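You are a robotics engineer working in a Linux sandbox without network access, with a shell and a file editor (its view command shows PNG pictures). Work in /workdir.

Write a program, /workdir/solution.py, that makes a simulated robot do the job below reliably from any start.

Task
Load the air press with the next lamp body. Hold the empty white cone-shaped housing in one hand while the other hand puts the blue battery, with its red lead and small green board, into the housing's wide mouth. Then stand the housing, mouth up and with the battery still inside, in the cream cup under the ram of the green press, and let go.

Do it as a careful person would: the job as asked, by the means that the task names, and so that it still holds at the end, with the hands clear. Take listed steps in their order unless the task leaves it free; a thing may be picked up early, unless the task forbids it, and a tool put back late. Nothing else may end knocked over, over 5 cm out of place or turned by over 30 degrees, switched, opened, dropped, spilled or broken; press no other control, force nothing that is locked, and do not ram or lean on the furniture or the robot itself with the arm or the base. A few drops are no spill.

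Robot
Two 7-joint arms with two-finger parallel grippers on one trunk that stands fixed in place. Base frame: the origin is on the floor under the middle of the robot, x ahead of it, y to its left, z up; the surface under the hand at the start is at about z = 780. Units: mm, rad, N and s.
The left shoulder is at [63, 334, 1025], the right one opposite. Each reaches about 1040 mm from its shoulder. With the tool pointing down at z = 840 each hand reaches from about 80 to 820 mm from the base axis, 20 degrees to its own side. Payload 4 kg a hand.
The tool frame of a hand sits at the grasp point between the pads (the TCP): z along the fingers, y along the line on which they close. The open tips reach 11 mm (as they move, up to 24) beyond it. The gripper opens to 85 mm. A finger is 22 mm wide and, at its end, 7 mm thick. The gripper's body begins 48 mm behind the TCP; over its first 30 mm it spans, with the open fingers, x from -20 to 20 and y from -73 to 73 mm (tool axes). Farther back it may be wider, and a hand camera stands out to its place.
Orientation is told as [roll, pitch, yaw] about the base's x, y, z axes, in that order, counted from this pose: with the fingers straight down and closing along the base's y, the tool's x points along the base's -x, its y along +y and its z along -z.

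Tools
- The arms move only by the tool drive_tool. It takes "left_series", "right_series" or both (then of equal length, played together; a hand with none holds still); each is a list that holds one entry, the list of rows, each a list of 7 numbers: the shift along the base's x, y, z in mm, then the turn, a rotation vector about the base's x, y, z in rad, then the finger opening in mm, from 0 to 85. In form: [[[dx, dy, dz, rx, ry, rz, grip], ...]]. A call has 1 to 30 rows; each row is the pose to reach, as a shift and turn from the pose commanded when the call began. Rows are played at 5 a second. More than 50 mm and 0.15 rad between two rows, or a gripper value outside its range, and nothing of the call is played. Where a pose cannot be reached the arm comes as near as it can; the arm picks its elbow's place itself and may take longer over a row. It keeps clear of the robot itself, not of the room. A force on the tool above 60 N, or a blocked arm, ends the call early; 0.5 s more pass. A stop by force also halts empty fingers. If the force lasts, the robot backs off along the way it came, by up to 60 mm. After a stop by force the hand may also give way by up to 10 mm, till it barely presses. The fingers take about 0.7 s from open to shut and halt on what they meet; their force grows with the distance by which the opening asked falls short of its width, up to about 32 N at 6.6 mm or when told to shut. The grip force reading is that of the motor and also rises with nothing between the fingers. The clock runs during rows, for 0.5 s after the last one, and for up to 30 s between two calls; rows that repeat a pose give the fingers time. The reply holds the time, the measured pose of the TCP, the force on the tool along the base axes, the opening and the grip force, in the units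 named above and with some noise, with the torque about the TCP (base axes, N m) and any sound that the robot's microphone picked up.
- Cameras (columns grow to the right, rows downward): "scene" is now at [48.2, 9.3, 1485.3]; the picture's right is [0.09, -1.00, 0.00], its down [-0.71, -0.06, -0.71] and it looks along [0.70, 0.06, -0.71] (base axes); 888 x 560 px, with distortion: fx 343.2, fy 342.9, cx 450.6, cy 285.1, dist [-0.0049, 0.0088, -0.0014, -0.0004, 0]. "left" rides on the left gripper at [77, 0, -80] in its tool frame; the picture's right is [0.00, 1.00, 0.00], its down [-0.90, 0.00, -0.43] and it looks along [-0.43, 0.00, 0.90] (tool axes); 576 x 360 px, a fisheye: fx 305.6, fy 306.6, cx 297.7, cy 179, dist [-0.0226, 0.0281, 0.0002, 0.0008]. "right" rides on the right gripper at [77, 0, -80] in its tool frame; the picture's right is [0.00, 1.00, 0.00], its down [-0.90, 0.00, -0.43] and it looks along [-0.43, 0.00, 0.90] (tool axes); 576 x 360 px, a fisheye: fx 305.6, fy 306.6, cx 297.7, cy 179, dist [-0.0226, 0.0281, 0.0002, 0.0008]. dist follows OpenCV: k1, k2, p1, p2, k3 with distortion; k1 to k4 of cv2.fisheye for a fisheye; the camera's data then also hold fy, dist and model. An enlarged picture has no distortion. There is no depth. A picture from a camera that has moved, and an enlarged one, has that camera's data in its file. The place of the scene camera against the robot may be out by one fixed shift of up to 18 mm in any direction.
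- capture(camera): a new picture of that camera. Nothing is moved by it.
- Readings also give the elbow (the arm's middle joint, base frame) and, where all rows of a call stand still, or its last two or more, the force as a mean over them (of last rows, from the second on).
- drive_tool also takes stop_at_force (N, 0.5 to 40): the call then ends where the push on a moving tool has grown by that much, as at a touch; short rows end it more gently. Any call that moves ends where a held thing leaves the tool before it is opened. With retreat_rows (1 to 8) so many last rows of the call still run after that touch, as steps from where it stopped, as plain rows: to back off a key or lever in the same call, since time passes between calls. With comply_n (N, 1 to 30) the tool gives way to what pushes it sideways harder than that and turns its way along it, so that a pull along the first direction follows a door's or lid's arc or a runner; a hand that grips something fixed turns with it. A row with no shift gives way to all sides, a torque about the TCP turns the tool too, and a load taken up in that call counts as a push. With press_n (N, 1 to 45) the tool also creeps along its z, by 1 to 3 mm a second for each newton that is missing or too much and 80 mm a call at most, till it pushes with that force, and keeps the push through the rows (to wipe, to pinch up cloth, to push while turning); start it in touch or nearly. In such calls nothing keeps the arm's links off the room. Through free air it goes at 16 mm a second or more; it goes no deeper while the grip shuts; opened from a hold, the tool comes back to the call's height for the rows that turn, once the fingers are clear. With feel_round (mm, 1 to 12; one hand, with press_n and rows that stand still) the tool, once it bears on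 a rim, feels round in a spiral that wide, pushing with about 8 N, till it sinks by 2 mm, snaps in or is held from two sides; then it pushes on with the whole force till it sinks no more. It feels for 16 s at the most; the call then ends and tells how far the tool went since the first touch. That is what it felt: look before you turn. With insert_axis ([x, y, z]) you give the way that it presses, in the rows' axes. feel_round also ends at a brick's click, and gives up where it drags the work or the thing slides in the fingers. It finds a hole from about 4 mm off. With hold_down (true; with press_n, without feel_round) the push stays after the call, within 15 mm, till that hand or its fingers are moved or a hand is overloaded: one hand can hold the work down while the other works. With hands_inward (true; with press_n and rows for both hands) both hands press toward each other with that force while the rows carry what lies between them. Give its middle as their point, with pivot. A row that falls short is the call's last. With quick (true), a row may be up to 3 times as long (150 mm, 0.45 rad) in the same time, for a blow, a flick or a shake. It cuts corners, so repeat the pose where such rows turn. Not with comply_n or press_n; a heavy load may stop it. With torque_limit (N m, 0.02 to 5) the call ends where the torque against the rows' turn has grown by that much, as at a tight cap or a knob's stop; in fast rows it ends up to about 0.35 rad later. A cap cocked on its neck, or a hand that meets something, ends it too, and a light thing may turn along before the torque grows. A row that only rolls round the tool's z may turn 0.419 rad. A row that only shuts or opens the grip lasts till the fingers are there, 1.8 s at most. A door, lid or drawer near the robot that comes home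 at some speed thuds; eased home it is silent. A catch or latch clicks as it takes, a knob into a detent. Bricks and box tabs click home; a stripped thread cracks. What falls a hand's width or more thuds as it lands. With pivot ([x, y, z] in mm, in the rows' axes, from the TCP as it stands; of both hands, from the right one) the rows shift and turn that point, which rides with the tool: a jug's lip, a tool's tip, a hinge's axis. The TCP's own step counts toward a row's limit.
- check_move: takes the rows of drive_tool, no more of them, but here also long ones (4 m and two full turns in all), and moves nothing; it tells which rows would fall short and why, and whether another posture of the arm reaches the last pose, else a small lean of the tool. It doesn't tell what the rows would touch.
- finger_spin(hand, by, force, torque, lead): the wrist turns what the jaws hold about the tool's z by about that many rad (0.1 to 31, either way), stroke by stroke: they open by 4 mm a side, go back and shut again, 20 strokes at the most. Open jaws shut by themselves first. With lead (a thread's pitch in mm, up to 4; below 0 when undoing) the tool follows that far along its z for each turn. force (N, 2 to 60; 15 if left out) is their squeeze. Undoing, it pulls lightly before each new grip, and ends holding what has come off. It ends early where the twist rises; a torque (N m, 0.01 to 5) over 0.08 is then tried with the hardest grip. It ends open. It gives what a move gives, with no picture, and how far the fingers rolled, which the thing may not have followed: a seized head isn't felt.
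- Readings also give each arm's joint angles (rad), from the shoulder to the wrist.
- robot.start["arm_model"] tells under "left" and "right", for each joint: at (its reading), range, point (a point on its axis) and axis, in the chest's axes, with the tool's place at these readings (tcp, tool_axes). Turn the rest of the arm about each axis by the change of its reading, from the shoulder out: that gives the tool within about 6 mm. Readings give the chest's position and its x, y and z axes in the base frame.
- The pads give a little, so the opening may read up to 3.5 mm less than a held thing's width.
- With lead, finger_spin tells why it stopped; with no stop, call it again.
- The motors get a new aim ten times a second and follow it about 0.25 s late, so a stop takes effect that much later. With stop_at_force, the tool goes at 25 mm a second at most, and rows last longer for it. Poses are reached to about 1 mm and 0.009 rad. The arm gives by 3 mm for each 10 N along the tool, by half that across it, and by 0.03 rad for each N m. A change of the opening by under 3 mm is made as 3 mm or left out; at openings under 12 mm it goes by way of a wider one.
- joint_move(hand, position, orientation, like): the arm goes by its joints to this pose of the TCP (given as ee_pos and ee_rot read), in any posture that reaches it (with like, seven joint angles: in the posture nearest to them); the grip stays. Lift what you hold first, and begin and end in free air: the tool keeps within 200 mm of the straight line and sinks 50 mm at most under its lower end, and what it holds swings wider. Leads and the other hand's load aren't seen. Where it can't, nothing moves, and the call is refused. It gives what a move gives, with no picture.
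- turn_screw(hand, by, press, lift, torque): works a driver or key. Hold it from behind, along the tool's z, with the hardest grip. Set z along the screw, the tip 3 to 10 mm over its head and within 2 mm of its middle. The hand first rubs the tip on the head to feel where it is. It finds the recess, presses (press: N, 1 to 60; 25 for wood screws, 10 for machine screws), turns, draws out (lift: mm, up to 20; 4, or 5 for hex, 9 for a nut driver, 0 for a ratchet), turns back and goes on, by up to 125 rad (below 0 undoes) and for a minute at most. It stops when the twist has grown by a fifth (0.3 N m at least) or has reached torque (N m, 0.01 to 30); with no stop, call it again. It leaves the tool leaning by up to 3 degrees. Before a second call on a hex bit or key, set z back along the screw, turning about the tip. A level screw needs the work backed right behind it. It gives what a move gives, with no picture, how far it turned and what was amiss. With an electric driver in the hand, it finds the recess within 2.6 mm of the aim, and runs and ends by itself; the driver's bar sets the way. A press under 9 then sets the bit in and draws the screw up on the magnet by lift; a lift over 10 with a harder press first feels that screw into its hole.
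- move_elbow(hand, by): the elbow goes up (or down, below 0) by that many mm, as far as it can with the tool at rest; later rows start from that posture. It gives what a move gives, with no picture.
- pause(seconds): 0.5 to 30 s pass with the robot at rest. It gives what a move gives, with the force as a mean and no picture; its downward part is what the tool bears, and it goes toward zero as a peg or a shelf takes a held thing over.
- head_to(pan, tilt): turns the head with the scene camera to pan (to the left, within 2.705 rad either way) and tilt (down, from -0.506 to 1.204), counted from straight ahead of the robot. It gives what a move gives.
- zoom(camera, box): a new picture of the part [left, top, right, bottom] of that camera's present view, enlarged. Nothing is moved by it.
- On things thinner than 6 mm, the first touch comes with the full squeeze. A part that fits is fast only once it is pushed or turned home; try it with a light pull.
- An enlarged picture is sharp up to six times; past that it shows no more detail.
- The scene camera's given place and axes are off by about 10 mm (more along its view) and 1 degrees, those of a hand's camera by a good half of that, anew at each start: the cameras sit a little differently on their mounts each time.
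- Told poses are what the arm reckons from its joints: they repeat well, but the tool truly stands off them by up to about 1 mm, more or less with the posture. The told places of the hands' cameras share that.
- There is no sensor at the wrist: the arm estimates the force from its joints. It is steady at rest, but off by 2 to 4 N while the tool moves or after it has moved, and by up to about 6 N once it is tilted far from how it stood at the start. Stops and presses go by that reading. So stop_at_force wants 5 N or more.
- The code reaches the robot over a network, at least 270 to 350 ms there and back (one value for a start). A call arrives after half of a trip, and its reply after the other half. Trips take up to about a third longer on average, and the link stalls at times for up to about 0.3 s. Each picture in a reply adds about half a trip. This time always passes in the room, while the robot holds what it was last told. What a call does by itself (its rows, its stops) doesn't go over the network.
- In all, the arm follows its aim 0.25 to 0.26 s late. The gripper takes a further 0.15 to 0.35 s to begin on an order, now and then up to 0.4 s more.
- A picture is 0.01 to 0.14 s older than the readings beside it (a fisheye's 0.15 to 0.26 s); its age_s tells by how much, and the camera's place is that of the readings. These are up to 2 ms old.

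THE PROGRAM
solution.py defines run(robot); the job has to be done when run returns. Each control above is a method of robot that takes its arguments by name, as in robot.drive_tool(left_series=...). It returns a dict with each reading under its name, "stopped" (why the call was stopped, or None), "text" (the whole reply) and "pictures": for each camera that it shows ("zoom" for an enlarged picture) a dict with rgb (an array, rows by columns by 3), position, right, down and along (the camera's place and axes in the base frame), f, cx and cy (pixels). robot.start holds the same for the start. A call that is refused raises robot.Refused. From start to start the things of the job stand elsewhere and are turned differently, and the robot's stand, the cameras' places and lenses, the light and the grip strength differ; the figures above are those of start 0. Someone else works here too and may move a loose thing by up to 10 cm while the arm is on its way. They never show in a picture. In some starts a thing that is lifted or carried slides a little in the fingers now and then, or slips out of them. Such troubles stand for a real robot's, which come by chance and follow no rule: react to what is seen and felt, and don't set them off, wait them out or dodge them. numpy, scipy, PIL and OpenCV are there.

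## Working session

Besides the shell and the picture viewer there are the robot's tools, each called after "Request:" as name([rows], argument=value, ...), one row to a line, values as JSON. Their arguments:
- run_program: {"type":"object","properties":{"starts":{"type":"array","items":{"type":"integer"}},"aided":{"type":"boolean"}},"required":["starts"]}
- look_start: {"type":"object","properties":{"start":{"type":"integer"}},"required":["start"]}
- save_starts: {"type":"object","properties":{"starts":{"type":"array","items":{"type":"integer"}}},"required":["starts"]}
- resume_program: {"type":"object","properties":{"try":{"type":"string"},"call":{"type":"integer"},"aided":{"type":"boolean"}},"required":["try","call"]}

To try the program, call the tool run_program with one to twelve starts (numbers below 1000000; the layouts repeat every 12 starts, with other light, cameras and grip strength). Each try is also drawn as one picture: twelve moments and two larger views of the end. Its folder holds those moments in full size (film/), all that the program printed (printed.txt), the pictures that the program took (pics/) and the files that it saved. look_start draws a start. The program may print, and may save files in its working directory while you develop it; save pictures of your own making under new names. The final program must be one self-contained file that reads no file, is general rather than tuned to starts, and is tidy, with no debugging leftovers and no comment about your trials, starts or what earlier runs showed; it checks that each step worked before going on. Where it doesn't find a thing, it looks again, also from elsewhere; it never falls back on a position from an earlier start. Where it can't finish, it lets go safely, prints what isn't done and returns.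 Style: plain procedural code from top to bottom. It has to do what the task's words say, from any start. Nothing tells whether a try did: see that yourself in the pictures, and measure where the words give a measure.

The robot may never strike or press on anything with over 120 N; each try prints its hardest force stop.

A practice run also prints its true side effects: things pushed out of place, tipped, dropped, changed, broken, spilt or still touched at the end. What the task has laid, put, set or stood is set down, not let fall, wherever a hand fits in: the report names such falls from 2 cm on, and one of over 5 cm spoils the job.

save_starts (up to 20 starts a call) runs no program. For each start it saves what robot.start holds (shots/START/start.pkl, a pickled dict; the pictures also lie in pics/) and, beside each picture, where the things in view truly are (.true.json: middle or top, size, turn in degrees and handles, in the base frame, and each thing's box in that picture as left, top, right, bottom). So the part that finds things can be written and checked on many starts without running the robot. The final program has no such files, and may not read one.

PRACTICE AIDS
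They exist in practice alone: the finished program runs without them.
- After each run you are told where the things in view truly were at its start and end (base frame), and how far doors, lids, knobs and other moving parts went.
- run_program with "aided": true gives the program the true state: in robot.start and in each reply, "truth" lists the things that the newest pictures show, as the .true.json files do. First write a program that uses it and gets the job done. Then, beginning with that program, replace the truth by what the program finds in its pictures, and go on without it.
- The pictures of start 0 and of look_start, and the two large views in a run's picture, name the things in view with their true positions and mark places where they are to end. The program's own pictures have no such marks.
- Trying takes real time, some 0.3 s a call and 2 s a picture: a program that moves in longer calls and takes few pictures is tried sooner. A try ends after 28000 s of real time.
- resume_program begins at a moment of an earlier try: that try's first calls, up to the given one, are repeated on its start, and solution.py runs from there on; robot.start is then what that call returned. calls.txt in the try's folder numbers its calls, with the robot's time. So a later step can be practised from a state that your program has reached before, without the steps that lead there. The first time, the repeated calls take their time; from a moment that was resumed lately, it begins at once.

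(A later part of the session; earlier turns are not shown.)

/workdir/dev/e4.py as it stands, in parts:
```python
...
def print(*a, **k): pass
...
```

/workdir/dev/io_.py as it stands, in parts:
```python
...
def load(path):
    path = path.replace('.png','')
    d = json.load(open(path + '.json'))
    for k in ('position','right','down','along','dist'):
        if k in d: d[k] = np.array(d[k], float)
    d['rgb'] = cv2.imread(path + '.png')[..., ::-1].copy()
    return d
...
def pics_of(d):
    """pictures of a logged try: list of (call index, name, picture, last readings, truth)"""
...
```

```bash
cd /workdir; sed -n 760,900p dev/main.py
```

```text
        return False
    move(rig, "right", *upright_at(rig, HOUSING, MEETING, MEETING_HEADING))
    for _ in range(4):
        move(rig, "left", *upright_at(rig, BATTERY, over, MEETING_HEADING))
        if not (check_battery(rig) and holds(rig, HOUSING)):
            return False
        foot, axis = carried(rig, BATTERY)
        if np.linalg.norm(foot - over) < 4 and axis[2] > 0.997:
            return move(rig, "left", *upright_at(rig, BATTERY, over, MEETING_HEADING))
    return False


def load_battery(rig):
    """Lower the held battery into the held housing and let it go. Tells whether it is then inside."""
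    hold_out(rig, MEETING)
    over = MEETING + (HOUSING["height"] + 15) * UP
    place, axes = upright_at(rig, BATTERY, over, MEETING_HEADING)
    travel(rig, "left", place + 90 * level(MEETING_HEADING), axes)
    if line_up(rig, over):
        move(rig, "left", tool(rig, "left")[0] - room_below(rig) * UP, step=5, stop_at_force=6)
        if carried(rig, BATTERY)[0][2] < MEETING[2] + 32 and holds(rig, HOUSING) and holds(rig, BATTERY):
            set_grip(rig, "left", rig["now"]["left_width"] + 5)
        move(rig, "left", np.r_[tool(rig, "left")[0][:2], place[2]], step=12)
    move(rig, "left", place + 150 * level(MEETING_HEADING) + 20 * UP)
    housing_held = check_housing(rig)
    if housing_held and holds(rig, BATTERY):
        put_back(rig, BATTERY)
    return housing_held and rig["loaded"]


def lower_into_cup(rig, mouth):
    """Lower the housing till it stands on the cup's floor. Where it meets the socket's edge, try beside that.

    Tells whether the housing is then deep in the cup.
    """
    seat = mouth - CUP_DEPTH * UP
    offsets = [np.zeros(3)] + [1.8 * level(PRESS_HEADING + angle) for angle in np.array([0, 3, 1, 4, 2, 5]) * np.pi / 3]
    for offset in offsets + offsets[:1]:
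        move(rig, "right", *upright_at(rig, HOUSING, seat + offset + 18 * UP, PRESS_HEADING), step=5, stop_at_force=8)
        if not check_housing(rig):
            return False
        move(rig, "right", *upright_at(rig, HOUSING, seat + offset + 15 * UP, PRESS_HEADING), step=5, stop_at_force=8)
        move(rig, "right", *upright_at(rig, HOUSING, seat + offset - 1.5 * UP, PRESS_HEADING), step=1, stop_at_force=5)
        if carried(rig, HOUSING)[0][2] < seat[2] + 4:
            break
    return carried(rig, HOUSING)[0][2] < seat[2] + 12


def let_go_in_cup(rig, seat):
    """Open the right hand, draw it back and look into the cup. Gives what see_rim gives."""
    set_grip(rig, "right", OPEN)
    for back in (70, 25):
        move(rig, "right", tool(rig, "right")[0] - back * level(PRESS_HEADING) + 15 * UP, step=15)
        seen = see_rim(rig, seat + (HOUSING["height"] + 3) * UP)
        if seen:
            return seen
    return None


def stand_in_cup(rig, mouth):
    """Stand the loaded housing in the cup and let go. Tells whether it then stands there with the battery."""
    forward, done = level(PRESS_HEADING), False
    over, seat = mouth + 14 * UP, mouth - CUP_DEPTH * UP
    place, axes = upright_at(rig, HOUSING, over - 130 * forward, PRESS_HEADING)
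    move(rig, "right", np.r_[tool(rig, "right")[0][:2] + 0.3 * (place - tool(rig, "right")[0])[:2], place[2]])
    if holds(rig, HOUSING):
        move(rig, "right", place, axes)
    for _ in range(3):
        if holds(rig, HOUSING):
            move(rig, "right", *upright_at(rig, HOUSING, over - 50 * forward, PRESS_HEADING), step=15)
        if not (check_housing(rig) and rig["loaded"]):
            break
        move(rig, "right", *upright_at(rig, HOUSING, over, PRESS_HEADING), step=10)
        if lower_into_cup(rig, mouth) or not holds(rig, HOUSING):
            seen = let_go_in_cup(rig, seat)
            done = bool(seen and seen[0][2] < seat[2] + 4 and seen[1][2] > 0.995 and seen[2])
            if done or not seen:
                break
            move(rig, "right", seen[0] + 63 * seen[1], side_axes(UP, forward), step=10, stop_at_force=10)
            set_grip(rig, "right", HOUSING["shut"])
            note_in_hand(rig, HOUSING, *seen[:2])
        move(rig, "right", np.r_[tool(rig, "right")[0][:2], place[2]], step=10)
    move(rig, "right", place, axes)
    return done


def do_job(rig):
    stand_by(rig, "left")
    mouth = find_cup(rig)
    stand_by(rig, "right")
    for _ in range(8):
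        if not holds(rig, HOUSING):
            stand_by(rig, "left")
            take(rig, HOUSING)
        hold_out(rig, MEETING)
        if not check_housing(rig):
            if holds(rig, HOUSING):
                put_back(rig, HOUSING)
            stand_by(rig, "right")
            continue
        if not rig["loaded"]:
            if not holds(rig, BATTERY):
                seen = find(rig, BATTERY)
                if seen[0][0] < 600 and seen[0][1] < 150:
                    hold_out(rig, ASIDE)
                take(rig, BATTERY, seen)
            if not load_battery(rig):
                continue
        stand_by(rig, "left")
        if stand_in_cup(rig, mouth):
            return
    raise Stuck("the housing or the battery kept leaving the hand")


def run(robot):
    rig = {"robot": robot, "now": dict(robot.start), "grip": {"left": float(OPEN), "right": float(OPEN)},
           "mount": {"left": [], "right": []}, "in hand": {}, "taken from": {}, "loaded": False}
    try:
        do_job(rig)
        print("The housing stands in the cup of the press with the battery inside.")
    except (Stuck, robot.Refused) as trouble:
        print("Not done: the loaded housing does not stand in the press, as %s." % trouble)
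        for thing in (BATTERY, HOUSING):
            if holds(rig, thing):
                put_back(rig, thing)
                stand_by(rig, thing["hand"])
```

```bash
cd /workdir; ls runs; ls runs/012*; python3 dev/summ.py 'runs/012*' 2>&1 | head; cat dev/plan.py; cat dev/io_.py
```

```text
002_start1
003_start0
004_start0
005_start0
006_start1
006_start10
006_start11
006_start12
006_start2
006_start3
006_start4
006_start5
006_start6
006_start7
006_start8
006_start9
007_start1
007_start11
007_start3
007_start4
007_start7
007_start8
008_start20
008_start21
008_start23
009_start20
009_start23
009_start24
009_start25
009_start26
009_start27
009_start28
009_start29
009_start30
009_start31
010_start32
010_start33
010_start34
010_start35
010_start36
010_start37
010_start38
010_start39
010_start40
010_start41
011_start42
011_start43
011_start44
012_start42
012_start43
012_start44
runs/012_start42:
calls.txt
film
film.png
log.pkl
log.txt
pics
printed.txt
solution.py

runs/012_start43:
calls.txt
film
film.png
log.pkl
log.txt
pics
printed.txt
solution.py

runs/012_start44:
calls.txt
film
film.png
log.pkl
log.txt
pics
printed.txt
solution.py
012_start42 w62.4-63.2 apprF#166 apprF#179 apprF#185 load_batteryF#301 put#220 put#301 stop#218 stop#298 stop#299 | 479.8 -52.1 780.0 480.2 126.2 789.3 room ['77.17', '69.05', '75.71', '67.51', '77.72', '65.68'] 
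012_start43 w62.4-62.8 apprF#60 apprF#64 apprF#102 apprF#112 apprF#117 apprF#215 apprF#220 apprF#225 apprF#232 apprF#253 apprF#262 apprF#274 None:sight#200 None:sight#232 None:sight#234 None:sight#237 None:sight#251 None:sight#255 put#279 stop#277 | 530.0 -150.2 780.0 515.9 3.4 780.0 room ['77.36', '71.09', '76.44', '68.15'] 
012_start44 w63.1-63.1 apprF#60 apprF#70 apprF#78 apprF#86 apprF#94 apprF#102 apprF#105 put#111 | 578.8 -0.6 780.0 718.8 186.3 789.3 room ['76.99'] 
import sys; sys.path.insert(0,'dev')
import numpy as np, cv2, main as M
from io_ import pics_of
ims=[]
for run in sys.argv[1:]:
    p=[p for i,c,p,l,t in pics_of(run) if c=='scene'][-1]; p=M.corrected({'mount':{}},'x',p)
    y,x=np.meshgrid(np.arange(900,-1100,-2.),np.arange(1100,200,-2.))
    uv=M.project(p,np.stack([x,y,0*x+780],-1))
    im=cv2.remap(p['rgb'],uv.astype(np.float32),None,cv2.INTER_LINEAR)
    for yy in range(-1000,900,200): cv2.line(im,((900-yy)//2,0),((900-yy)//2,450),(255,255,0),1); cv2.putText(im,str(yy),((900-yy)//2+2,12),0,0.4,(255,0,255))
    for xx in range(300,1100,200): cv2.line(im,(0,(1100-xx)//2),(1000,(1100-xx)//2),(255,255,0),1); cv2.putText(im,str(xx),(2,(1100-xx)//2-2),0,0.4,(255,0,255))
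    ims.append(im)
cv2.imwrite('dev/o.png',np.vstack(ims)[...,::-1])
import json, numpy as np, cv2
def load(path):
    path = path.replace('.png','')
    d = json.load(open(path + '.json'))
    for k in ('position','right','down','along','dist'):
        if k in d: d[k] = np.array(d[k], float)
    d['rgb'] = cv2.imread(path + '.png')[..., ::-1].copy()
    return d
import pickle, glob
def pics_of(d):
    """pictures of a logged try: list of (call index, name, picture, last readings, truth)"""
    L = pickle.load(open(d + '/log.pkl', 'rb'))
    files = sorted(glob.glob(d + '/pics/*.png'))
    out = []; last = None
    first = {f.split('_')[-1][:-4]: f for f in files if '/000_' in f}
    rest = [f for f in files if '/000_' not in f]
    for i, (n, kw, r) in enumerate(L):
        if 'left_ee_pos' in r: last = r
        for c, p in r.get('pictures', {}).items():
            f = first[c] if i == 0 else rest.pop(0)
            assert f.endswith(c + '.png'), (f, c)
            p = dict(p); p['rgb'] = cv2.imread(f)[..., ::-1].copy(); p['file'] = f
            out.append((i, kw.get('camera', c) + ('Z' if c == 'zoom' else ''), p, last, {t['name']: t for t in r.get('truth', [])}))
    return out
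```

```bash
cd /workdir; grep -v '^      fit' runs/012_start44/log.txt | sed -n '48,140p' | cut -c1-260
```

```text
sight#60 (left, battery, ([703.1 213.4 789.3], [0.575 0.818 0.000], None)) -> ([715.8 186.1 789.3], [0.583 0.813 0.000], None)
approach#60 (battery, ([703.1 213.4 789.3], [0.575 0.818 0.000], None)) -> (False, ([715.8 186.1 789.3], [0.583 0.813 0.000], None))
  #61 110s drive left [689.2, 269.8, 979.1] w85.2 g0.0 F[-0.3, 1.8, -1.9] q0.1 0.9 0.1 0.7 -0.2 1.6 2.2   | f[450.0, -1.0, 847.0] t0 b[735.0, 215.0, 789.0] t90
  #62 112s drive left [602.8, 309.4, 980.3] w85.2 g0.1 F[-0.7, 1.8, -2.9] q-0.2 1.0 -0.0 0.7 -0.5 2.0 2.3   | f[450.0, -1.0, 847.0] t0 b[735.0, 215.0, 789.0] t90
  #63 113s drive left [623.1, 308.9, 900.4] w85.2 g0.1 F[-1.9, 0.6, -2.7] q-0.2 1.1 -0.0 0.6 -0.4 1.9 2.4   | f[450.0, -1.0, 847.0] t0 b[735.0, 215.0, 789.0] t90
sight#65 (left, battery, ([715.8 186.1 789.3], [0.583 0.813 0.000], None)) -> ([718.0 185.9 789.3], [0.522 0.853 0.000], None)
  #66 117s drive left [665.6, 297.6, 885.2] w85.2 g0.0 F[-1.3, 1.0, -2.3] q-0.2 1.4 -0.7 0.1 0.1 2.0 2.1  ['left hand out of reach, approached as far as the arm can: row 3 (row 3: joint 6 at its end (1 is at the shoulder); short by 22.0 mm and 0.017 rad)'] | f
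sight#68 (left, battery, ([718.0 185.9 789.3], [0.522 0.853 0.000], None)) -> ([717.8 186.4 789.3], [0.514 0.858 0.000], None)
  #69 120s drive left [646.2, 282.1, 849.5] w85.2 g0.1 F[-0.5, 0.9, -2.4] q-0.3 1.3 -0.7 0.6 0.1 1.7 2.1   | f[450.0, -1.0, 847.0] t0 b[735.0, 215.0, 789.0] t90
  #70 122s drive left [631.3, 313.1, 899.7] w85.2 g0.0 F[-1.0, -0.5, -3.2] q-0.4 1.2 -0.7 0.6 0.1 1.8 2.1   | f[450.0, -1.0, 847.0] t0 b[735.0, 215.0, 789.0] t90
approach#70 (battery, ([715.8 186.1 789.3], [0.583 0.813 0.000], None)) -> (False, ([717.8 186.4 789.3], [0.514 0.858 0.000], None))
  #71 123s drive left [635.8, 312.6, 900.2] w85.2 g0.1 F[-2.2, 0.6, -2.3] q-0.4 1.2 -0.7 0.6 0.1 1.8 2.1   | f[450.0, -1.0, 847.0] t0 b[735.0, 215.0, 789.0] t90
sight#73 (left, battery, ([717.8 186.4 789.3], [0.514 0.858 0.000], None)) -> ([718.6 186.1 789.3], [0.500 0.866 0.000], None)
  #74 126s drive left [675.8, 301.6, 884.9] w85.2 g0.2 F[-0.3, 1.1, -2.0] q-0.2 1.4 -0.6 0.1 0.1 2.1 2.1  ['left hand out of reach, approached as far as the arm can: row 2 (row 2: joint 6 at its end (1 is at the shoulder); short by 5.0 mm and 0.0 rad)'] | f[45
sight#76 (left, battery, ([718.6 186.1 789.3], [0.500 0.866 0.000], None)) -> ([717.8 186.1 789.3], [0.501 0.865 0.000], None)
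  #77 129s drive left [649.3, 283.2, 850.7] w85.2 g0.0 F[-0.8, 1.5, -1.8] q-0.3 1.3 -0.7 0.6 0.1 1.7 2.1   | f[450.0, 0.0, 847.0] t0 b[735.0, 215.0, 789.0] t90
  #78 130s drive left [633.8, 313.5, 900.1] w85.2 g0.1 F[-1.2, -0.2, -3.1] q-0.4 1.2 -0.7 0.7 0.0 1.8 2.1   | f[450.0, -1.0, 847.0] t0 b[735.0, 215.0, 789.0] t90
approach#78 (battery, ([717.8 186.4 789.3], [0.514 0.858 0.000], None)) -> (False, ([717.8 186.1 789.3], [0.501 0.865 0.000], None))
  #79 131s drive left [634.2, 313.7, 899.3] w85.2 g0.0 F[-1.4, -0.2, -2.5] q-0.4 1.2 -0.7 0.6 0.0 1.8 2.1   | f[450.0, -1.0, 847.0] t0 b[735.0, 215.0, 789.0] t90
sight#81 (left, battery, ([717.8 186.1 789.3], [0.501 0.865 0.000], None)) -> ([717.9 185.6 789.3], [0.526 0.850 0.000], None)
  #82 135s drive left [674.8, 300.1, 884.8] w85.2 g0.1 F[-2.0, 1.9, -0.3] q-0.2 1.4 -0.6 0.1 0.1 2.1 2.1  ['left hand out of reach, approached as far as the arm can: row 3 (row 3: joint 6 at its end (1 is at the shoulder); short by 19.0 mm and 0.0 rad)'] | f[4
sight#84 (left, battery, ([717.9 185.6 789.3], [0.526 0.850 0.000], None)) -> ([718.0 186.7 789.3], [0.488 0.873 0.000], None)
  #85 138s drive left [641.5, 283.1, 849.4] w85.2 g0.0 F[-0.7, 0.9, -3.7] q-0.4 1.3 -0.7 0.6 0.1 1.7 2.1   | f[450.0, 0.0, 847.0] t0 b[735.0, 215.0, 789.0] t90
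  #86 140s drive left [632.0, 311.8, 900.0] w85.2 g0.0 F[0.4, 1.3, -3.4] q-0.4 1.2 -0.7 0.6 0.1 1.8 2.1   | f[450.0, 0.0, 847.0] t0 b[735.0, 215.0, 789.0] t90
approach#86 (battery, ([717.8 186.1 789.3], [0.501 0.865 0.000], None)) -> (False, ([718.0 186.7 789.3], [0.488 0.873 0.000], None))
  #87 141s drive left [637.3, 315.1, 900.4] w85.2 g0.0 F[-1.2, 1.6, -3.1] q-0.4 1.2 -0.8 0.6 0.1 1.8 2.1   | f[450.0, -1.0, 847.0] t0 b[735.0, 215.0, 789.0] t90
sight#89 (left, battery, ([718.0 186.7 789.3], [0.488 0.873 0.000], None)) -> ([718.6 186.1 789.3], [0.478 0.879 0.000], None)
  #90 144s drive left [681.0, 300.5, 882.5] w85.2 g0.0 F[-1.7, 0.5, -1.1] q-0.2 1.4 -0.7 0.1 0.1 2.0 2.1  ['left hand out of reach, approached as far as the arm can: row 3 (row 3: joint 4, 6 at its end (1 is at the shoulder); short by 23.0 mm and 0.0 rad)'] | 
sight#92 (left, battery, ([718.6 186.1 789.3], [0.478 0.879 0.000], None)) -> ([718.1 186.6 789.3], [0.489 0.872 0.000], None)
  #93 147s drive left [652.4, 285.8, 849.5] w85.2 g0.0 F[0.1, -0.1, -2.0] q-0.4 1.3 -0.7 0.6 0.1 1.7 2.0   | f[450.0, 0.0, 847.0] t0 b[735.0, 215.0, 789.0] t90
  #94 149s drive left [640.9, 314.1, 900.8] w85.2 g0.0 F[0.3, 0.6, -3.9] q-0.4 1.2 -0.7 0.6 0.1 1.8 2.0   | f[450.0, 0.0, 847.0] t0 b[735.0, 215.0, 789.0] t90
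approach#94 (battery, ([718.0 186.7 789.3], [0.488 0.873 0.000], None)) -> (False, ([718.1 186.6 789.3], [0.489 0.872 0.000], None))
  #95 150s drive left [637.3, 314.3, 900.2] w85.2 g0.1 F[0.1, 0.6, -2.2] q-0.4 1.2 -0.7 0.6 0.1 1.8 2.0   | f[450.0, -1.0, 847.0] t0 b[735.0, 215.0, 789.0] t90
sight#97 (left, battery, ([718.1 186.6 789.3], [0.489 0.872 0.000], None)) -> ([718.1 185.6 789.3], [0.541 0.841 0.000], None)
  #98 153s drive left [677.1, 300.9, 884.9] w85.2 g0.1 F[-1.0, 1.1, -2.4] q-0.2 1.4 -0.7 0.1 0.1 2.0 2.1  ['left hand out of reach, approached as far as the arm can: row 3 (row 3: joint 6 at its end (1 is at the shoulder); short by 20.0 mm and 0.0 rad)'] | f[4
sight#100 (left, battery, ([718.1 185.6 789.3], [0.541 0.841 0.000], None)) -> ([718.2 186.6 789.3], [0.492 0.871 0.000], None)
  #101 156s drive left [642.8, 282.4, 849.5] w85.2 g0.0 F[-1.1, 1.0, -2.3] q-0.3 1.3 -0.7 0.6 0.1 1.7 2.1   | f[450.0, 0.0, 847.0] t0 b[735.0, 215.0, 789.0] t90
  #102 158s drive left [629.8, 310.8, 900.1] w85.2 g0.0 F[-0.9, 0.6, -4.1] q-0.4 1.2 -0.7 0.6 0.1 1.8 2.1   | f[450.0, 0.0, 847.0] t0 b[735.0, 215.0, 789.0] t90
approach#102 (battery, ([718.1 186.6 789.3], [0.489 0.872 0.000], None)) -> (False, ([718.2 186.6 789.3], [0.492 0.871 0.000], None))
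  #103 159s drive left [638.1, 314.5, 900.6] w85.2 g0.2 F[-2.3, 1.1, -2.2] q-0.4 1.2 -0.7 0.6 0.1 1.8 2.1   | f[450.0, -1.0, 847.0] t0 b[735.0, 215.0, 789.0] t90
sight#105 (left, battery, ([718.2 186.6 789.3], [0.492 0.871 0.000], None)) -> ([718.8 186.3 789.3], [0.445 0.895 0.000], None)
approach#105 (battery, ([718.2 186.6 789.3], [0.492 0.871 0.000], None)) -> (False, ([718.8 186.3 789.3], [0.445 0.895 0.000], None))
  #106 162s drive right [448.4, -2.2, 979.7] w63.1 g17.2 F[1.5, 0.6, 1.2] q-0.1 0.8 -0.3 2.2 1.5 -1.2 -0.2   | f[449.0, 0.0, 952.0] t0 b[735.0, 215.0, 789.0] t90
  #107 164s drive right [578.3, -3.2, 980.2] w63.1 g17.5 F[2.4, -1.2, 2.1] q-0.1 0.9 -0.2 1.7 1.6 -1.2 -0.5   | f[579.0, -1.0, 952.0] t0 b[735.0, 215.0, 789.0] t90
  #108 166s drive right [577.0, -3.0, 864.7] w63.1 g17.4 F[1.6, -2.9, 1.5] q-0.1 1.1 -0.2 1.7 1.6 -1.2 -0.3   | f[578.0, -1.0, 837.0] t0 b[735.0, 215.0, 789.0] t90
  #109 169s drive right [578.1, -3.4, 844.3] w63.1 g17.2 F[2.2, -3.1, 3.9] q-0.1 1.2 -0.2 1.7 1.6 -1.2 -0.3   | f[579.0, -2.0, 816.0] t1 b[735.0, 215.0, 789.0] t90
  #110 170s drive right [578.1, -3.5, 844.4] w85.2 g0.0 F[2.3, -3.1, 4.0] q-0.1 1.2 -0.2 1.7 1.6 -1.2 -0.3   | f[579.0, -2.0, 816.0] t0 b[735.0, 215.0, 789.0] t90
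  #111 172s drive right [569.8, -72.3, 855.1] w85.2 g0.1 F[0.7, -2.0, 0.9] q-0.2 1.1 -0.1 1.7 1.7 -1.3 -0.3   | f[579.0, -2.0, 816.0] t0 b[735.0, 215.0, 789.0] t90
put_back#111 (housing) -> None
  #112 174s drive right [570.1, -72.0, 980.4] w85.2 g0.0 F[0.3, -1.7, 1.4] q-0.2 0.9 -0.2 1.7 1.7 -1.3 -0.6   | f[579.0, -2.0, 816.0] t0 b[735.0, 215.0, 789.0] t90
  #113 176s drive right [463.9, -300.5, 1000.2] w85.2 g0.0 F[-0.6, -1.9, 1.4] q-0.6 0.4 0.1 2.2 1.9 -1.3 -0.6   | f[579.0, -2.0, 816.0] t0 b[735.0, 215.0, 789.0] t90
```

```bash
cd /workdir; grep -v '^      fit' runs/012_start43/log.txt | awk '/#19[0-9]|#2[0-9][0-9]|ROUND|RESULT/' | cut -c1-250 | tail -75
```

```text
ROUND 2
RESULT 2 line_up True room 76.4 lean 0.34
ROUND 3
check_battery#191 () -> True
  #192 289s drive left [453.3, 16.9, 962.4] w24.8 g43.7 F[-2.6, 1.5, 1.8] q-0.4 0.7 -0.8 1.9 -0.8 0.7 -1.1   | f[449.0, -1.0, 845.0] t1 b[448.0, -1.0, 929.0] t2
room_below#192 () -> 68.15
RESULT 3 line_up True room 68.1 lean 0.97
  #193 291s drive left [464.5, 115.1, 981.0] w24.8 g43.8 F[-1.9, 0.6, 0.7] q-0.6 0.7 -0.7 1.8 -0.7 1.0 -1.1   | f[449.0, -1.0, 845.0] t1 b[460.0, 98.0, 947.0] t2
  #194 294s drive left [536.1, 98.2, 968.9] w24.8 g43.6 F[-2.9, 0.4, 2.3] q-0.4 0.8 -0.7 1.6 -0.6 1.0 -1.2   | f[449.0, -1.0, 845.0] t1 b[531.0, 81.0, 935.0] t2
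  #195 296s drive left [536.0, 98.5, 968.7] w85.3 g0.2 F[-2.3, 0.2, 2.8] q-0.4 0.8 -0.7 1.6 -0.6 1.0 -1.2  ['heard: thud'] | f[449.0, -1.0, 845.0] t1 b[518.0, 27.0, 789.0] t90
  #196 297s drive left [535.7, 98.4, 980.0] w85.3 g0.1 F[-1.6, 0.8, 0.0] q-0.4 0.8 -0.7 1.6 -0.6 1.1 -1.2   | f[449.0, -1.0, 845.0] t1 b[518.0, 27.0, 789.0] t90
  #197 299s drive left [450.2, 300.7, 1059.9] w85.3 g0.1 F[0.5, 0.4, 0.1] q-0.6 0.3 -0.5 1.6 -0.2 1.4 -1.3   | f[449.0, -1.0, 845.0] t1 b[518.0, 27.0, 789.0] t90
ROUND 4
sight#200 (scene, battery) -> None
sight#202 (left, battery) -> ([526.7 63.6 789.3], [-0.199 -0.980 -0.000], None)
  #203 308s drive right [448.5, -302.7, 943.3] w62.4 g23.8 F[-1.7, 0.8, 1.4] q-0.7 0.9 -0.1 1.9 2.2 -1.6 -0.4   | f[449.0, -301.0, 916.0] t0 b[518.0, 27.0, 789.0] t90
  #204 312s drive left [459.9, -36.2, 978.8] w85.3 g0.1 F[1.3, -1.4, -0.4] q0.9 1.0 -0.3 0.7 0.7 2.0 -2.4   | f[449.0, -301.0, 916.0] t0 b[518.0, 27.0, 789.0] t90
  #205 314s drive left [472.7, -51.1, 900.8] w85.3 g0.1 F[0.9, -1.7, 0.8] q0.9 1.1 -0.3 0.7 0.7 1.9 -2.4   | f[449.0, -301.0, 916.0] t0 b[518.0, 27.0, 789.0] t90
sight#209 (left, battery, ([526.7 63.6 789.3], [-0.199 -0.980 -0.000], None)) -> ([527.0 57.6 789.3], [-0.265 -0.964 0.000], None)
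  #210 318s drive left [500.7, -39.2, 849.5] w85.3 g0.1 F[0.3, -1.4, 0.9] q0.9 1.2 -0.3 0.8 0.7 1.7 -2.4   | f[449.0, -301.0, 916.0] t0 b[518.0, 27.0, 789.0] t90
sight#213 (left, battery, ([527.0 57.6 789.3], [-0.265 -0.964 0.000], None)) -> ([515.5 3.8 780.0], [0.000 0.000 1.000], [0.170 0.985 0.000])
  #214 322s drive left [500.0, -40.7, 849.8] w85.3 g0.0 F[1.0, -1.8, 0.5] q0.9 1.2 -0.3 0.8 0.7 1.7 -2.4   | f[449.0, -301.0, 916.0] t0 b[518.0, 27.0, 789.0] t90
  #215 323s drive left [471.0, -61.1, 900.1] w85.3 g0.1 F[0.5, -2.3, 0.4] q0.9 1.1 -0.3 0.7 0.7 1.8 -2.4   | f[449.0, -301.0, 916.0] t0 b[518.0, 27.0, 789.0] t90
approach#215 (battery, ([526.7 63.6 789.3], [-0.199 -0.980 -0.000], None)) -> (False, ([515.5 3.8 780.0], [0.000 0.000 1.000], [0.170 0.985 0.000]))
  #216 325s drive left [460.5, -50.3, 980.1] w85.3 g0.1 F[1.5, -2.4, -0.3] q0.9 1.0 -0.3 0.7 0.7 2.0 -2.3   | f[449.0, -301.0, 916.0] t0 b[518.0, 27.0, 789.0] t90
  #217 328s drive left [522.9, 47.6, 979.7] w85.3 g0.0 F[-0.1, 1.6, 2.3] q-0.0 0.7 -0.7 1.4 0.1 1.1 -2.0   | f[449.0, -301.0, 916.0] t0 b[518.0, 27.0, 789.0] t90
  #218 329s drive left [523.0, 47.1, 963.6] w85.3 g0.1 F[-0.1, 1.6, 2.8] q-0.0 0.7 -0.7 1.4 0.1 1.1 -2.0   | f[449.0, -301.0, 916.0] t0 b[518.0, 27.0, 789.0] t90
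sight#220 (left, battery, ([515.5 3.8 780.0], [0.000 0.000 1.000], [0.170 0.985 0.000])) -> ([526.0 50.5 780.0], [0.000 0.000 1.000], [0.469 -0.883 0.000])
approach#220 (battery, ([515.5 3.8 780.0], [0.000 0.000 1.000], [0.170 0.985 0.000])) -> (False, ([526.0 50.5 780.0], [0.000 0.000 1.000], [0.469 -0.883 0.000]))
  #221 332s drive left [523.6, 47.4, 980.4] w85.3 g0.1 F[0.2, 1.4, 0.3] q-0.0 0.7 -0.7 1.4 0.1 1.1 -2.0   | f[449.0, -301.0, 916.0] t0 b[518.0, 27.0, 789.0] t90
  #222 334s drive left [504.9, 89.4, 978.9] w85.3 g0.0 F[0.0, 0.1, 1.6] q-0.0 0.4 -0.5 1.7 -0.0 0.8 -2.5   | f[449.0, -301.0, 916.0] t0 b[518.0, 27.0, 789.0] t90
  #223 335s drive left [505.7, 89.3, 962.6] w85.3 g0.0 F[0.3, 0.2, 1.8] q-0.0 0.4 -0.5 1.7 -0.0 0.8 -2.5   | f[449.0, -301.0, 916.0] t0 b[518.0, 27.0, 789.0] t90
sight#225 (left, battery, ([526.0 50.5 780.0], [0.000 0.000 1.000], [0.469 -0.883 0.000])) -> ([525.8 59.1 789.3], [-0.189 -0.982 0.000], None)
approach#225 (battery, ([526.0 50.5 780.0], [0.000 0.000 1.000], [0.469 -0.883 0.000])) -> (False, ([525.8 59.1 789.3], [-0.189 -0.982 0.000], None))
  #226 338s drive left [505.2, 89.7, 980.8] w85.3 g0.0 F[0.4, -1.2, 1.1] q-0.0 0.4 -0.5 1.7 -0.0 0.8 -2.5   | f[449.0, -301.0, 916.0] t0 b[518.0, 27.0, 789.0] t90
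  #227 342s joint left [456.2, -38.2, 980.3] w85.3 g0.0 F[2.0, -0.8, -0.2] q1.0 1.0 0.1 0.7 0.4 1.9 -2.3   | f[449.0, -301.0, 916.0] t0 b[518.0, 27.0, 789.0] t90
  #228 344s drive left [470.4, -51.6, 900.1] w85.3 g0.0 F[2.0, -2.7, -0.1] q1.0 1.1 0.1 0.7 0.4 1.8 -2.3   | f[449.0, -301.0, 916.0] t0 b[518.0, 27.0, 789.0] t90
sight#232 (left, battery, ([525.8 59.1 789.3], [-0.189 -0.982 0.000], None)) -> None
approach#232 (battery, ([525.8 59.1 789.3], [-0.189 -0.982 0.000], None)) -> (False, None)
sight#234 (scene, battery) -> None
sight#237 (left, battery) -> None
  #238 353s drive left [454.8, -38.3, 980.0] w85.3 g0.1 F[2.3, -2.4, -0.8] q1.0 1.0 0.2 0.7 0.4 1.9 -2.3   | f[449.0, -301.0, 916.0] t0 b[518.0, 27.0, 789.0] t90
  #239 357s drive left [520.2, 119.7, 1079.7] w85.3 g0.1 F[-0.1, 1.8, 1.4] q0.2 0.4 -0.0 1.3 -0.3 1.4 -1.6   | f[449.0, -301.0, 916.0] t0 b[518.0, 27.0, 789.0] t90
sight#242 (scene, battery) -> ([502.3 51.6 789.3], [-0.193 -0.981 -0.000], None)
  #243 363s drive left [439.9, -51.1, 979.7] w85.3 g0.0 F[2.0, -2.0, -0.2] q1.1 1.0 0.2 0.7 0.4 1.9 -2.3   | f[449.0, -301.0, 916.0] t0 b[518.0, 27.0, 789.0] t90
  #244 365s drive left [454.4, -65.5, 901.0] w85.3 g0.2 F[1.4, -2.3, 0.8] q1.1 1.1 0.2 0.7 0.3 1.8 -2.3   | f[449.0, -301.0, 916.0] t0 b[518.0, 27.0, 789.0] t90
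sight#246 (left, battery, ([502.3 51.6 789.3], [-0.193 -0.981 -0.000], None)) -> ([527.8 57.5 789.3], [-0.278 -0.961 0.000], None)
  #247 368s drive left [499.5, -39.0, 849.1] w85.3 g0.1 F[0.8, -2.6, 0.5] q1.0 1.1 0.2 0.8 0.4 1.6 -2.3   | f[449.0, -301.0, 916.0] t0 b[518.0, 27.0, 789.0] t90
sight#251 (left, battery, ([527.8 57.5 789.3], [-0.278 -0.961 0.000], None)) -> None
  #252 373s drive left [500.0, -38.8, 850.5] w85.3 g0.1 F[0.3, -1.8, 0.2] q1.0 1.1 0.2 0.8 0.4 1.6 -2.3   | f[449.0, -301.0, 916.0] t0 b[518.0, 27.0, 789.0] t90
  #253 375s drive left [475.2, -64.0, 899.2] w85.3 g0.2 F[1.1, -1.6, 1.2] q1.1 1.1 0.2 0.7 0.4 1.8 -2.2   | f[449.0, -301.0, 916.0] t0 b[518.0, 27.0, 789.0] t90
approach#253 (battery, ([502.3 51.6 789.3], [-0.193 -0.981 -0.000], None)) -> (False, None)
sight#255 (scene, battery) -> None
sight#257 (left, battery) -> ([513.7 4.6 780.0], [0.000 0.000 1.000], [-0.533 -0.846 0.000])
  #258 380s drive left [460.6, -50.5, 979.7] w85.3 g0.0 F[1.2, -1.4, -0.4] q1.1 1.0 0.1 0.7 0.4 1.9 -2.2   | f[449.0, -301.0, 916.0] t0 b[518.0, 27.0, 789.0] t90
  #259 383s drive left [536.7, 41.6, 980.9] w85.3 g0.0 F[-0.4, 0.7, 0.1] q0.2 0.7 -0.2 1.1 -0.2 1.4 -1.4   | f[449.0, -301.0, 916.0] t0 b[518.0, 27.0, 789.0] t90
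  #260 384s drive left [537.8, 42.7, 962.7] w85.3 g0.0 F[-0.1, 1.2, 0.7] q0.2 0.7 -0.2 1.2 -0.2 1.3 -1.4   | f[449.0, -301.0, 916.0] t0 b[518.0, 27.0, 789.0] t90
sight#262 (left, battery, ([513.7 4.6 780.0], [0.000 0.000 1.000], [-0.533 -0.846 0.000])) -> ([531.8 59.4 789.3], [-0.283 -0.959 -0.000], None)
approach#262 (battery, ([513.7 4.6 780.0], [0.000 0.000 1.000], [-0.533 -0.846 0.000])) -> (False, ([531.8 59.4 789.3], [-0.283 -0.959 -0.000], None))
  #263 387s drive left [537.6, 43.0, 979.4] w85.3 g0.1 F[-0.5, 1.7, -0.7] q0.2 0.7 -0.2 1.1 -0.2 1.4 -1.4   | f[449.0, -301.0, 916.0] t0 b[518.0, 27.0, 789.0] t90
  #264 390s drive left [462.9, -49.0, 979.8] w85.3 g0.0 F[1.5, -1.2, -0.1] q1.1 1.0 0.2 0.7 0.4 1.9 -2.2   | f[449.0, -301.0, 916.0] t0 b[518.0, 27.0, 789.0] t90
  #265 391s drive left [477.7, -61.2, 901.1] w85.3 g0.1 F[1.4, -1.5, 1.0] q1.0 1.1 0.1 0.7 0.4 1.8 -2.2   | f[449.0, -301.0, 916.0] t0 b[518.0, 27.0, 789.0] t90
sight#267 (left, battery, ([531.8 59.4 789.3], [-0.283 -0.959 -0.000], None)) -> ([527.7 57.8 789.3], [-0.255 -0.967 0.000], None)
  #268 395s drive left [501.1, -40.6, 848.9] w85.3 g0.2 F[1.4, -1.8, 0.4] q1.0 1.1 0.1 0.8 0.4 1.7 -2.3   | f[449.0, -301.0, 916.0] t0 b[518.0, 27.0, 789.0] t90
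sight#272 (left, battery, ([527.7 57.8 789.3], [-0.255 -0.967 0.000], None)) -> ([515.9 3.4 780.0], [0.000 0.000 1.000], [0.121 0.993 0.000])
  #273 399s drive left [502.2, -39.7, 850.0] w85.3 g0.0 F[1.2, -2.0, -0.4] q1.0 1.1 0.1 0.8 0.4 1.7 -2.3   | f[449.0, -301.0, 916.0] t0 b[518.0, 27.0, 789.0] t90
  #274 401s drive left [473.7, -60.7, 899.9] w85.3 g0.1 F[1.5, -1.3, -0.2] q1.0 1.1 0.1 0.7 0.4 1.8 -2.3   | f[449.0, -301.0, 916.0] t0 b[518.0, 27.0, 789.0] t90
approach#274 (battery, ([531.8 59.4 789.3], [-0.283 -0.959 -0.000], None)) -> (False, ([515.9 3.4 780.0], [0.000 0.000 1.000], [0.121 0.993 0.000]))
  #275 402s drive right [448.2, -302.4, 980.6] w62.4 g24.1 F[-1.8, 0.5, 1.7] q-0.7 0.8 -0.1 1.9 2.2 -1.6 -0.4   | f[449.0, -301.0, 953.0] t0 b[518.0, 27.0, 789.0] t90
  #276 404s drive right [531.3, -158.2, 978.5] w62.4 g23.6 F[-1.2, -10.6, 0.9] q-0.4 0.8 -0.2 1.8 1.9 -1.4 -0.5   | f[531.0, -159.0, 952.0] t3 b[518.0, 27.0, 789.0] t90
  #277 406s drive right [531.5, -157.2, 975.3] w62.4 g23.6 F[-1.7, -0.1, 1.5] q-0.4 0.8 -0.2 1.8 1.9 -1.4 -0.5 STOP stopped in row 4 (right hand): the force on the tool changed by as much as was asked (hand on the other arm); the commanded pose now l
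  #278 408s drive right [532.7, -157.9, 974.6] w85.7 g0.0 F[0.4, 0.1, 1.5] q-0.4 0.8 -0.2 1.8 1.9 -1.4 -0.5  ['heard: thud'] | f[565.0, -258.0, 816.0] t180 b[518.0, 27.0, 789.0] t90
  #279 410s drive right [523.8, -226.4, 988.4] w85.3 g0.0 F[-1.6, 0.4, 2.6] q-0.5 0.8 -0.1 1.8 2.0 -1.5 -0.6   | f[565.0, -258.0, 816.0] t180 b[518.0, 27.0, 789.0] t90
put_back#279 (housing) -> None
  #280 412s drive right [464.4, -299.9, 999.4] w85.3 g0.0 F[-1.1, 0.8, 1.0] q-0.6 0.4 0.0 2.2 1.9 -1.2 -0.6   | f[565.0, -258.0, 816.0] t180 b[518.0, 27.0, 789.0] t90
```

```bash
cd /workdir; cat dev/mont.py; grep -n 'fit#2[35][0-9]\|fit#21[0-3]' runs/012_start43/log.txt | cut -c1-150; python3 - <<'E'
import sys; sys.path.insert(0,'dev')
from io_ import pics_of
import cv2, numpy as np
P=pics_of('runs/012_start43')
sel=[(i,c,p) for i,c,p,l,t in P if 211<=i<=213 or 229<=i<=232 or 248<=i<=251]
ims=[]
for i,c,p in sel:
    im=cv2.resize(p['rgb'],(int(p['rgb'].shape[1]*240/p['rgb'].shape[0]),240)); im=np.ascontiguousarray(im); cv2.putText(im,'%d %s'%(i,c),(3,14),0,0.5,(255,255,0)); ims.append(im)
rows=[];cur=[]
for (i,c,p),im in zip(sel,ims):
    if 'Z' not in c and cur: rows.append(cur); cur=[]
    cur.append(im)
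rows.append(cur)
W=max(sum(i.shape[1] for i in r) for r in rows)
o=np.vstack([np.pad(np.hstack(r),((0,0),(0,W-sum(i.shape[1] for i in r)),(0,0))) for r in rows])
cv2.imwrite('dev/o.png',o[...,::-1])
E
```

```text
import sys
from PIL import Image, ImageDraw
def mont(files, out, cols=3, w=592, h=None):
    ims=[Image.open(f).convert('RGB') for f in files]
    ims=[i.resize((w,int(i.height*w/i.width))) if h is None or i.height*w/i.width<=h else i.resize((int(i.width*h/i.height),h)) for i in ims]
    rows=[ims[i:i+cols] for i in range(0,len(ims),cols)]
    W=Image.new('RGB',(w*cols,sum(max(i.height for i in r) for r in rows)))
    y=0;k=0
    for r in rows:
        for j,i in enumerate(r):
            W.paste(i,(j*w,y)); ImageDraw.Draw(W).text((j*w+3,y+3),'/'.join(files[k].split('/')[-3::2]),fill=(255,255,0)); k+=1
        y+=max(i.height for i in r)
    W.save(out)
if __name__=='__main__':
    mont(sys.argv[4:],sys.argv[1],int(sys.argv[2]),int(sys.argv[3]))
264:      fit#211 ([495.9 -36.2 845.2], [-0.000 0.000 1.000], 0.81)
265:      fit#212 ([515.1 1.2 797.6], [-0.000 0.000 1.000], 0.41)
266:      fit#212 ([511.0 -6.8 808.1], [0.229 0.950 -0.210], 0.95)
267:      fit#213 ([514.9 0.7 795.1], [-0.000 0.000 1.000], 0.51)
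268:      fit#213 ([511.0 -6.8 808.3], [0.229 0.950 -0.212], 0.94)
293:      fit#230 ([509.6 -2.7 787.9], [-0.000 0.000 1.000], 0.30)
294:      fit#230 ([508.6 -7.4 812.1], [0.260 0.940 -0.221], 0.95)
295:      fit#231 ([511.8 3.7 782.4], [-0.000 0.000 1.000], 0.32)
296:      fit#231 ([508.5 -7.4 813.0], [0.261 0.937 -0.232], 0.97)
297:      fit#232 ([511.5 4.3 781.5], [-0.000 0.000 1.000], 0.32)
298:      fit#232 ([508.6 -7.3 812.1], [0.261 0.939 -0.224], 0.97)
302:      fit#235 ([465.2 -48.8 895.7], [-0.000 -0.000 1.000], 0.83)
303:      fit#236 ([508.7 -4.3 785.5], [-0.000 0.000 1.000], 0.39)
304:      fit#236 ([508.5 -7.6 814.3], [0.260 0.934 -0.244], 0.96)
305:      fit#237 ([512.6 5.7 774.0], [-0.000 0.000 1.000], 0.37)
306:      fit#237 ([508.7 -7.3 812.5], [0.259 0.938 -0.228], 0.96)
323:      fit#250 ([514.7 0.4 792.4], [-0.000 0.000 1.000], 0.35)
324:      fit#250 ([511.3 -6.8 808.2], [0.232 0.949 -0.214], 0.97)
325:      fit#251 ([514.6 0.6 792.2], [-0.000 0.000 1.000], 0.39)
326:      fit#251 ([511.3 -6.9 808.1], [0.232 0.949 -0.212], 0.93)
332:      fit#256 ([470.8 -61.0 894.9], [-0.000 -0.000 1.000], 0.87)
333:      fit#257 ([511.4 -0.0 797.0], [-0.000 0.000 1.000], 0.50)
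334:      fit#257 ([509.6 -8.7 812.2], [0.252 0.945 -0.208], 0.98)
```

View /workdir/dev/o.png

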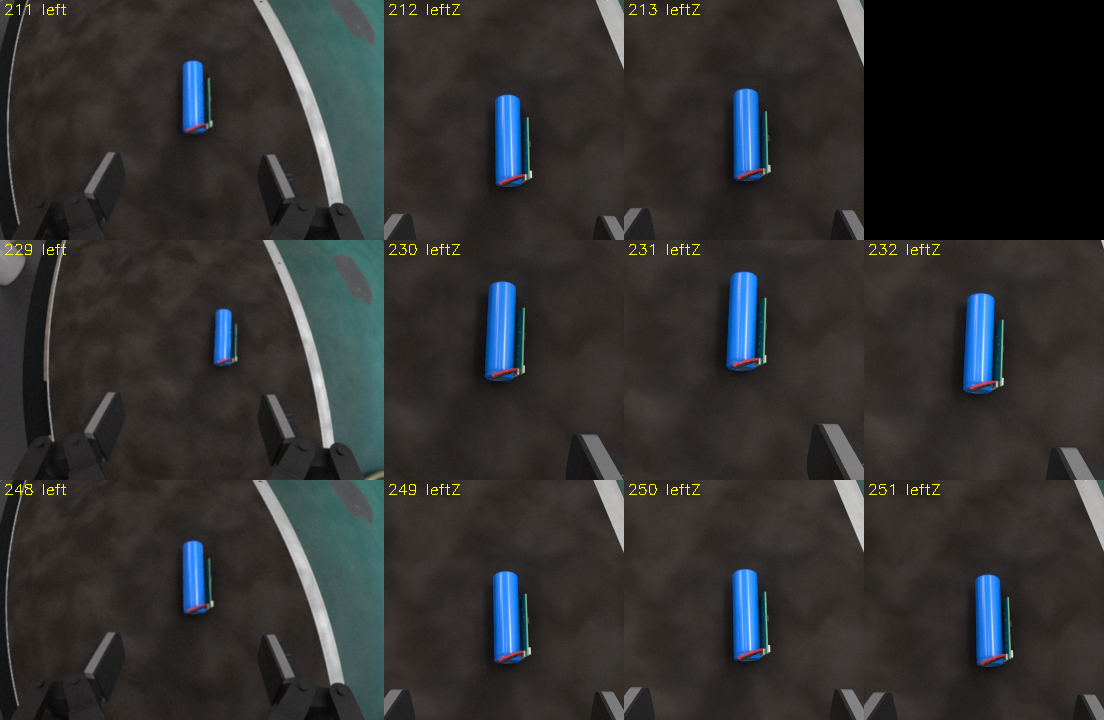

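```bash
cd /workdir; cp dev/main.py dev/main_v3.py; python3 - <<'E'
import pickle, numpy as np
s=pickle.load(open('shots/0/start.pkl','rb'))
m=s['arm_model']['left']
P=np.array(m['point']); print(P.round(0), m['tcp']); print(np.linalg.norm(np.diff(P,axis=0),axis=1))
print(np.linalg.norm(P[3]-P[1]), np.linalg.norm(P[5]-P[3]), np.linalg.norm(np.array(m['tcp'])-P[5]))
print(np.array(m['axis']).round(2), m['tool_axes'])
E
grep -v '^      fit' runs/012_start42/log.txt | awk '/#2[01][0-9]|#22[0-5]|ROUND|RESULT/' | cut -c1-200 | sed -n 1,40p
```

```text
[[  60.  330. -128.]
 [  63.  334.    0.]
 [  96.  319.  207.]
 [ 122.  294.  415.]
 [ 281.  162.  447.]
 [ 363.   98.  464.]
 [ 363.   98.  296.]] [363.3, 98.1, 154.0]
[128.51276201 210.48275464 210.42552127 208.62516627 105.8931537
 167.40002987]
420.7135961672739 314.48984085340504 309.5000161550884
[[ 0.    0.   -1.  ]
 [ 0.57  0.82  0.  ]
 [ 0.14 -0.1   0.99]
 [ 0.61  0.79 -0.01]
 [ 0.78 -0.6   0.16]
 [ 0.61  0.79  0.  ]
 [ 0.   -0.   -1.  ]] [[-1.0, -0.0001, -0.0004], [0.0, 1.0, -0.0001], [0.0004, -0.0001, -1.0]]
ROUND 0
RESULT 0 line_up True room 77.2 lean 0.36
ROUND 1
RESULT 1 line_up True room 69.0 lean 0.90
ROUND 2
RESULT 2 line_up True room 75.7 lean 0.25
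ROUND 3
RESULT 3 line_up True room 67.5 lean 1.08
ROUND 4
  #200 373s drive left [508.5, 106.5, 978.9] w17.9 g31.9 F[2.1, 1.0, -1.1] q0.7 0.3 0.3 1.8 -0.3 0.7 -2.7   | f[449.0, 0.0, 847.0] t1 b[511.0, 104.0, 942.0] t1
  #201 376s drive left [459.0, 93.2, 980.2] w17.9 g31.4 F[1.0, -0.2, -0.5] q0.3 0.4 0.0 1.7 -0.4 1.1 -1.6   | f[449.0, 0.0, 847.0] t1 b[459.0, 89.0, 943.0] t1
  #202 377s drive left [459.9, 93.4, 966.1] w17.9 g31.7 F[-0.6, -0.2, 0.5] q0.3 0.4 0.0 1.7 -0.4 1.0 -1.5   | f[449.0, 0.0, 847.0] t1 b[460.0, 89.0, 929.0] t1
see_rim#204 ([450.3 0.2 882.4], [-0.004 0.005 1.000]) -> ([450.4 0.2 810.8], [-0.005 0.003 1.000], False)
  #205 380s drive right [449.6, -1.3, 873.0] w62.7 g17.6 F[-3.0, 1.6, -2.4] q-0.2 1.1 -0.3 2.1 1.4 -1.1 0.1   | f[449.0, 0.0, 846.0] t1 b[459.0, 89.0, 929.0] t1
  #206 382s drive left [447.6, 4.9, 966.8] w17.9 g31.9 F[1.2, 1.3, -0.8] q0.5 0.4 0.0 1.6 -0.4 1.0 -1.7   | f[449.0, 0.0, 846.0] t1 b[447.0, 1.0, 930.0] t1
check_battery#210 () -> True
  #211 386s drive left [447.7, 4.7, 966.0] w17.9 g31.7 F[0.9, 0.0, -0.6] q0.5 0.4 0.0 1.7 -0.4 0.9 -1.7   | f[449.0, 0.0, 846.0] t1 b[448.0, 0.0, 929.0] t2
room_below#211 () -> 77.72
RESULT 4 line_up True room 77.7 lean 0.36
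  #212 387s drive left [459.7, 103.2, 985.7] w17.9 g31.6 F[-0.2, 0.1, -2.0] q0.3 0.3 0.0 1.7 -0.4 1.0 -1.5   | f[449.0, 0.0, 846.0] t1 b[460.0, 99.0, 949.0] t2
  #213 390s drive left [562.7, 129.3, 920.0] w17.9 g31.5 F[0.5, 0.7, 0.4] q0.2 0.6 0.0 1.5 -0.5 1.0 -1.4   | f[449.0, 0.0, 846.0] t1 b[564.0, 125.0, 883.0] t2
  #214 392s drive left [562.4, 129.3, 919.8] w84.8 g0.1 F[0.3, 0.5, 1.4] q0.2 0.6 0.0 1.5 -0.5 1.0 -1.4   | f[449.0, 0.0, 846.0] t1 b[602.0, 106.0, 789.0] t90
  #215 393s drive left [561.8, 128.7, 980.4] w84.8 g0.1 F[0.6, 2.5, -1.6] q0.2 0.5 0.1 1.4 -0.4 1.2 -1.4   | f[449.0, 0.0, 846.0] t1 b[602.0, 106.0, 789.0] t90
  #216 396s drive left [450.1, 299.8, 1060.2] w84.8 g0.0 F[2.4, 0.4, 0.0] q-0.1 0.3 0.2 1.6 -0.4 1.4 -1.2   | f[449.0, 0.0, 846.0] t1 b[602.0, 106.0, 789.0] t90
  #217 398s drive right [480.4, -53.2, 862.5] w62.4 g17.7 F[-4.9, 1.8, -2.6] q-0.3 1.1 -0.3 2.0 1.6 -1.2 -0.0   | f[480.0, -52.0, 835.0] t1 b[602.0, 106.0, 789.0] t90
  #218 402s drive right [480.3, -52.1, 843.4] w62.7 g17.4 F[-2.8, 2.0, -2.6] q-0.3 1.1 -0.2 2.0 1.6 -1.2 -0.0 STOP stopped in row 11 (right hand): the force on the tool changed by as much as was asked
  #219 403s drive right [480.2, -52.1, 843.4] w85.1 g0.1 F[-2.5, 3.0, -2.5] q-0.3 1.1 -0.3 2.0 1.6 -1.2 -0.0   | f[480.0, -52.0, 816.0] t0 b[602.0, 106.0, 789.0] t90
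  #220 405s drive right [471.0, -120.8, 855.3] w85.1 g0.0 F[-5.4, 2.5, -3.0] q-0.4 1.1 -0.2 2.0 1.8 -1.2 -0.1   | f[480.0, -52.0, 816.0] t0 b[602.0, 106.0, 789.0] t90
put_back#220 (housing) -> None
  #221 407s drive right [470.8, -120.4, 980.9] w85.1 g0.1 F[-2.6, 1.9, -3.6] q-0.4 0.8 -0.2 2.1 1.8 -1.3 -0.3   | f[480.0, -52.0, 816.0] t0 b[602.0, 106.0, 789.0] t90
  #222 409s drive right [465.0, -300.2, 999.0] w85.1 g0.0 F[-4.0, 2.9, -1.5] q-0.6 0.4 0.0 2.2 1.9 -1.2 -0.6   | f[480.0, -52.0, 816.0] t0 b[602.0, 106.0, 789.0] t90
cup_near#225 (scene, [568.8 -192.5 904.0], 220) -> [729.2 -298.5 904.0]
```

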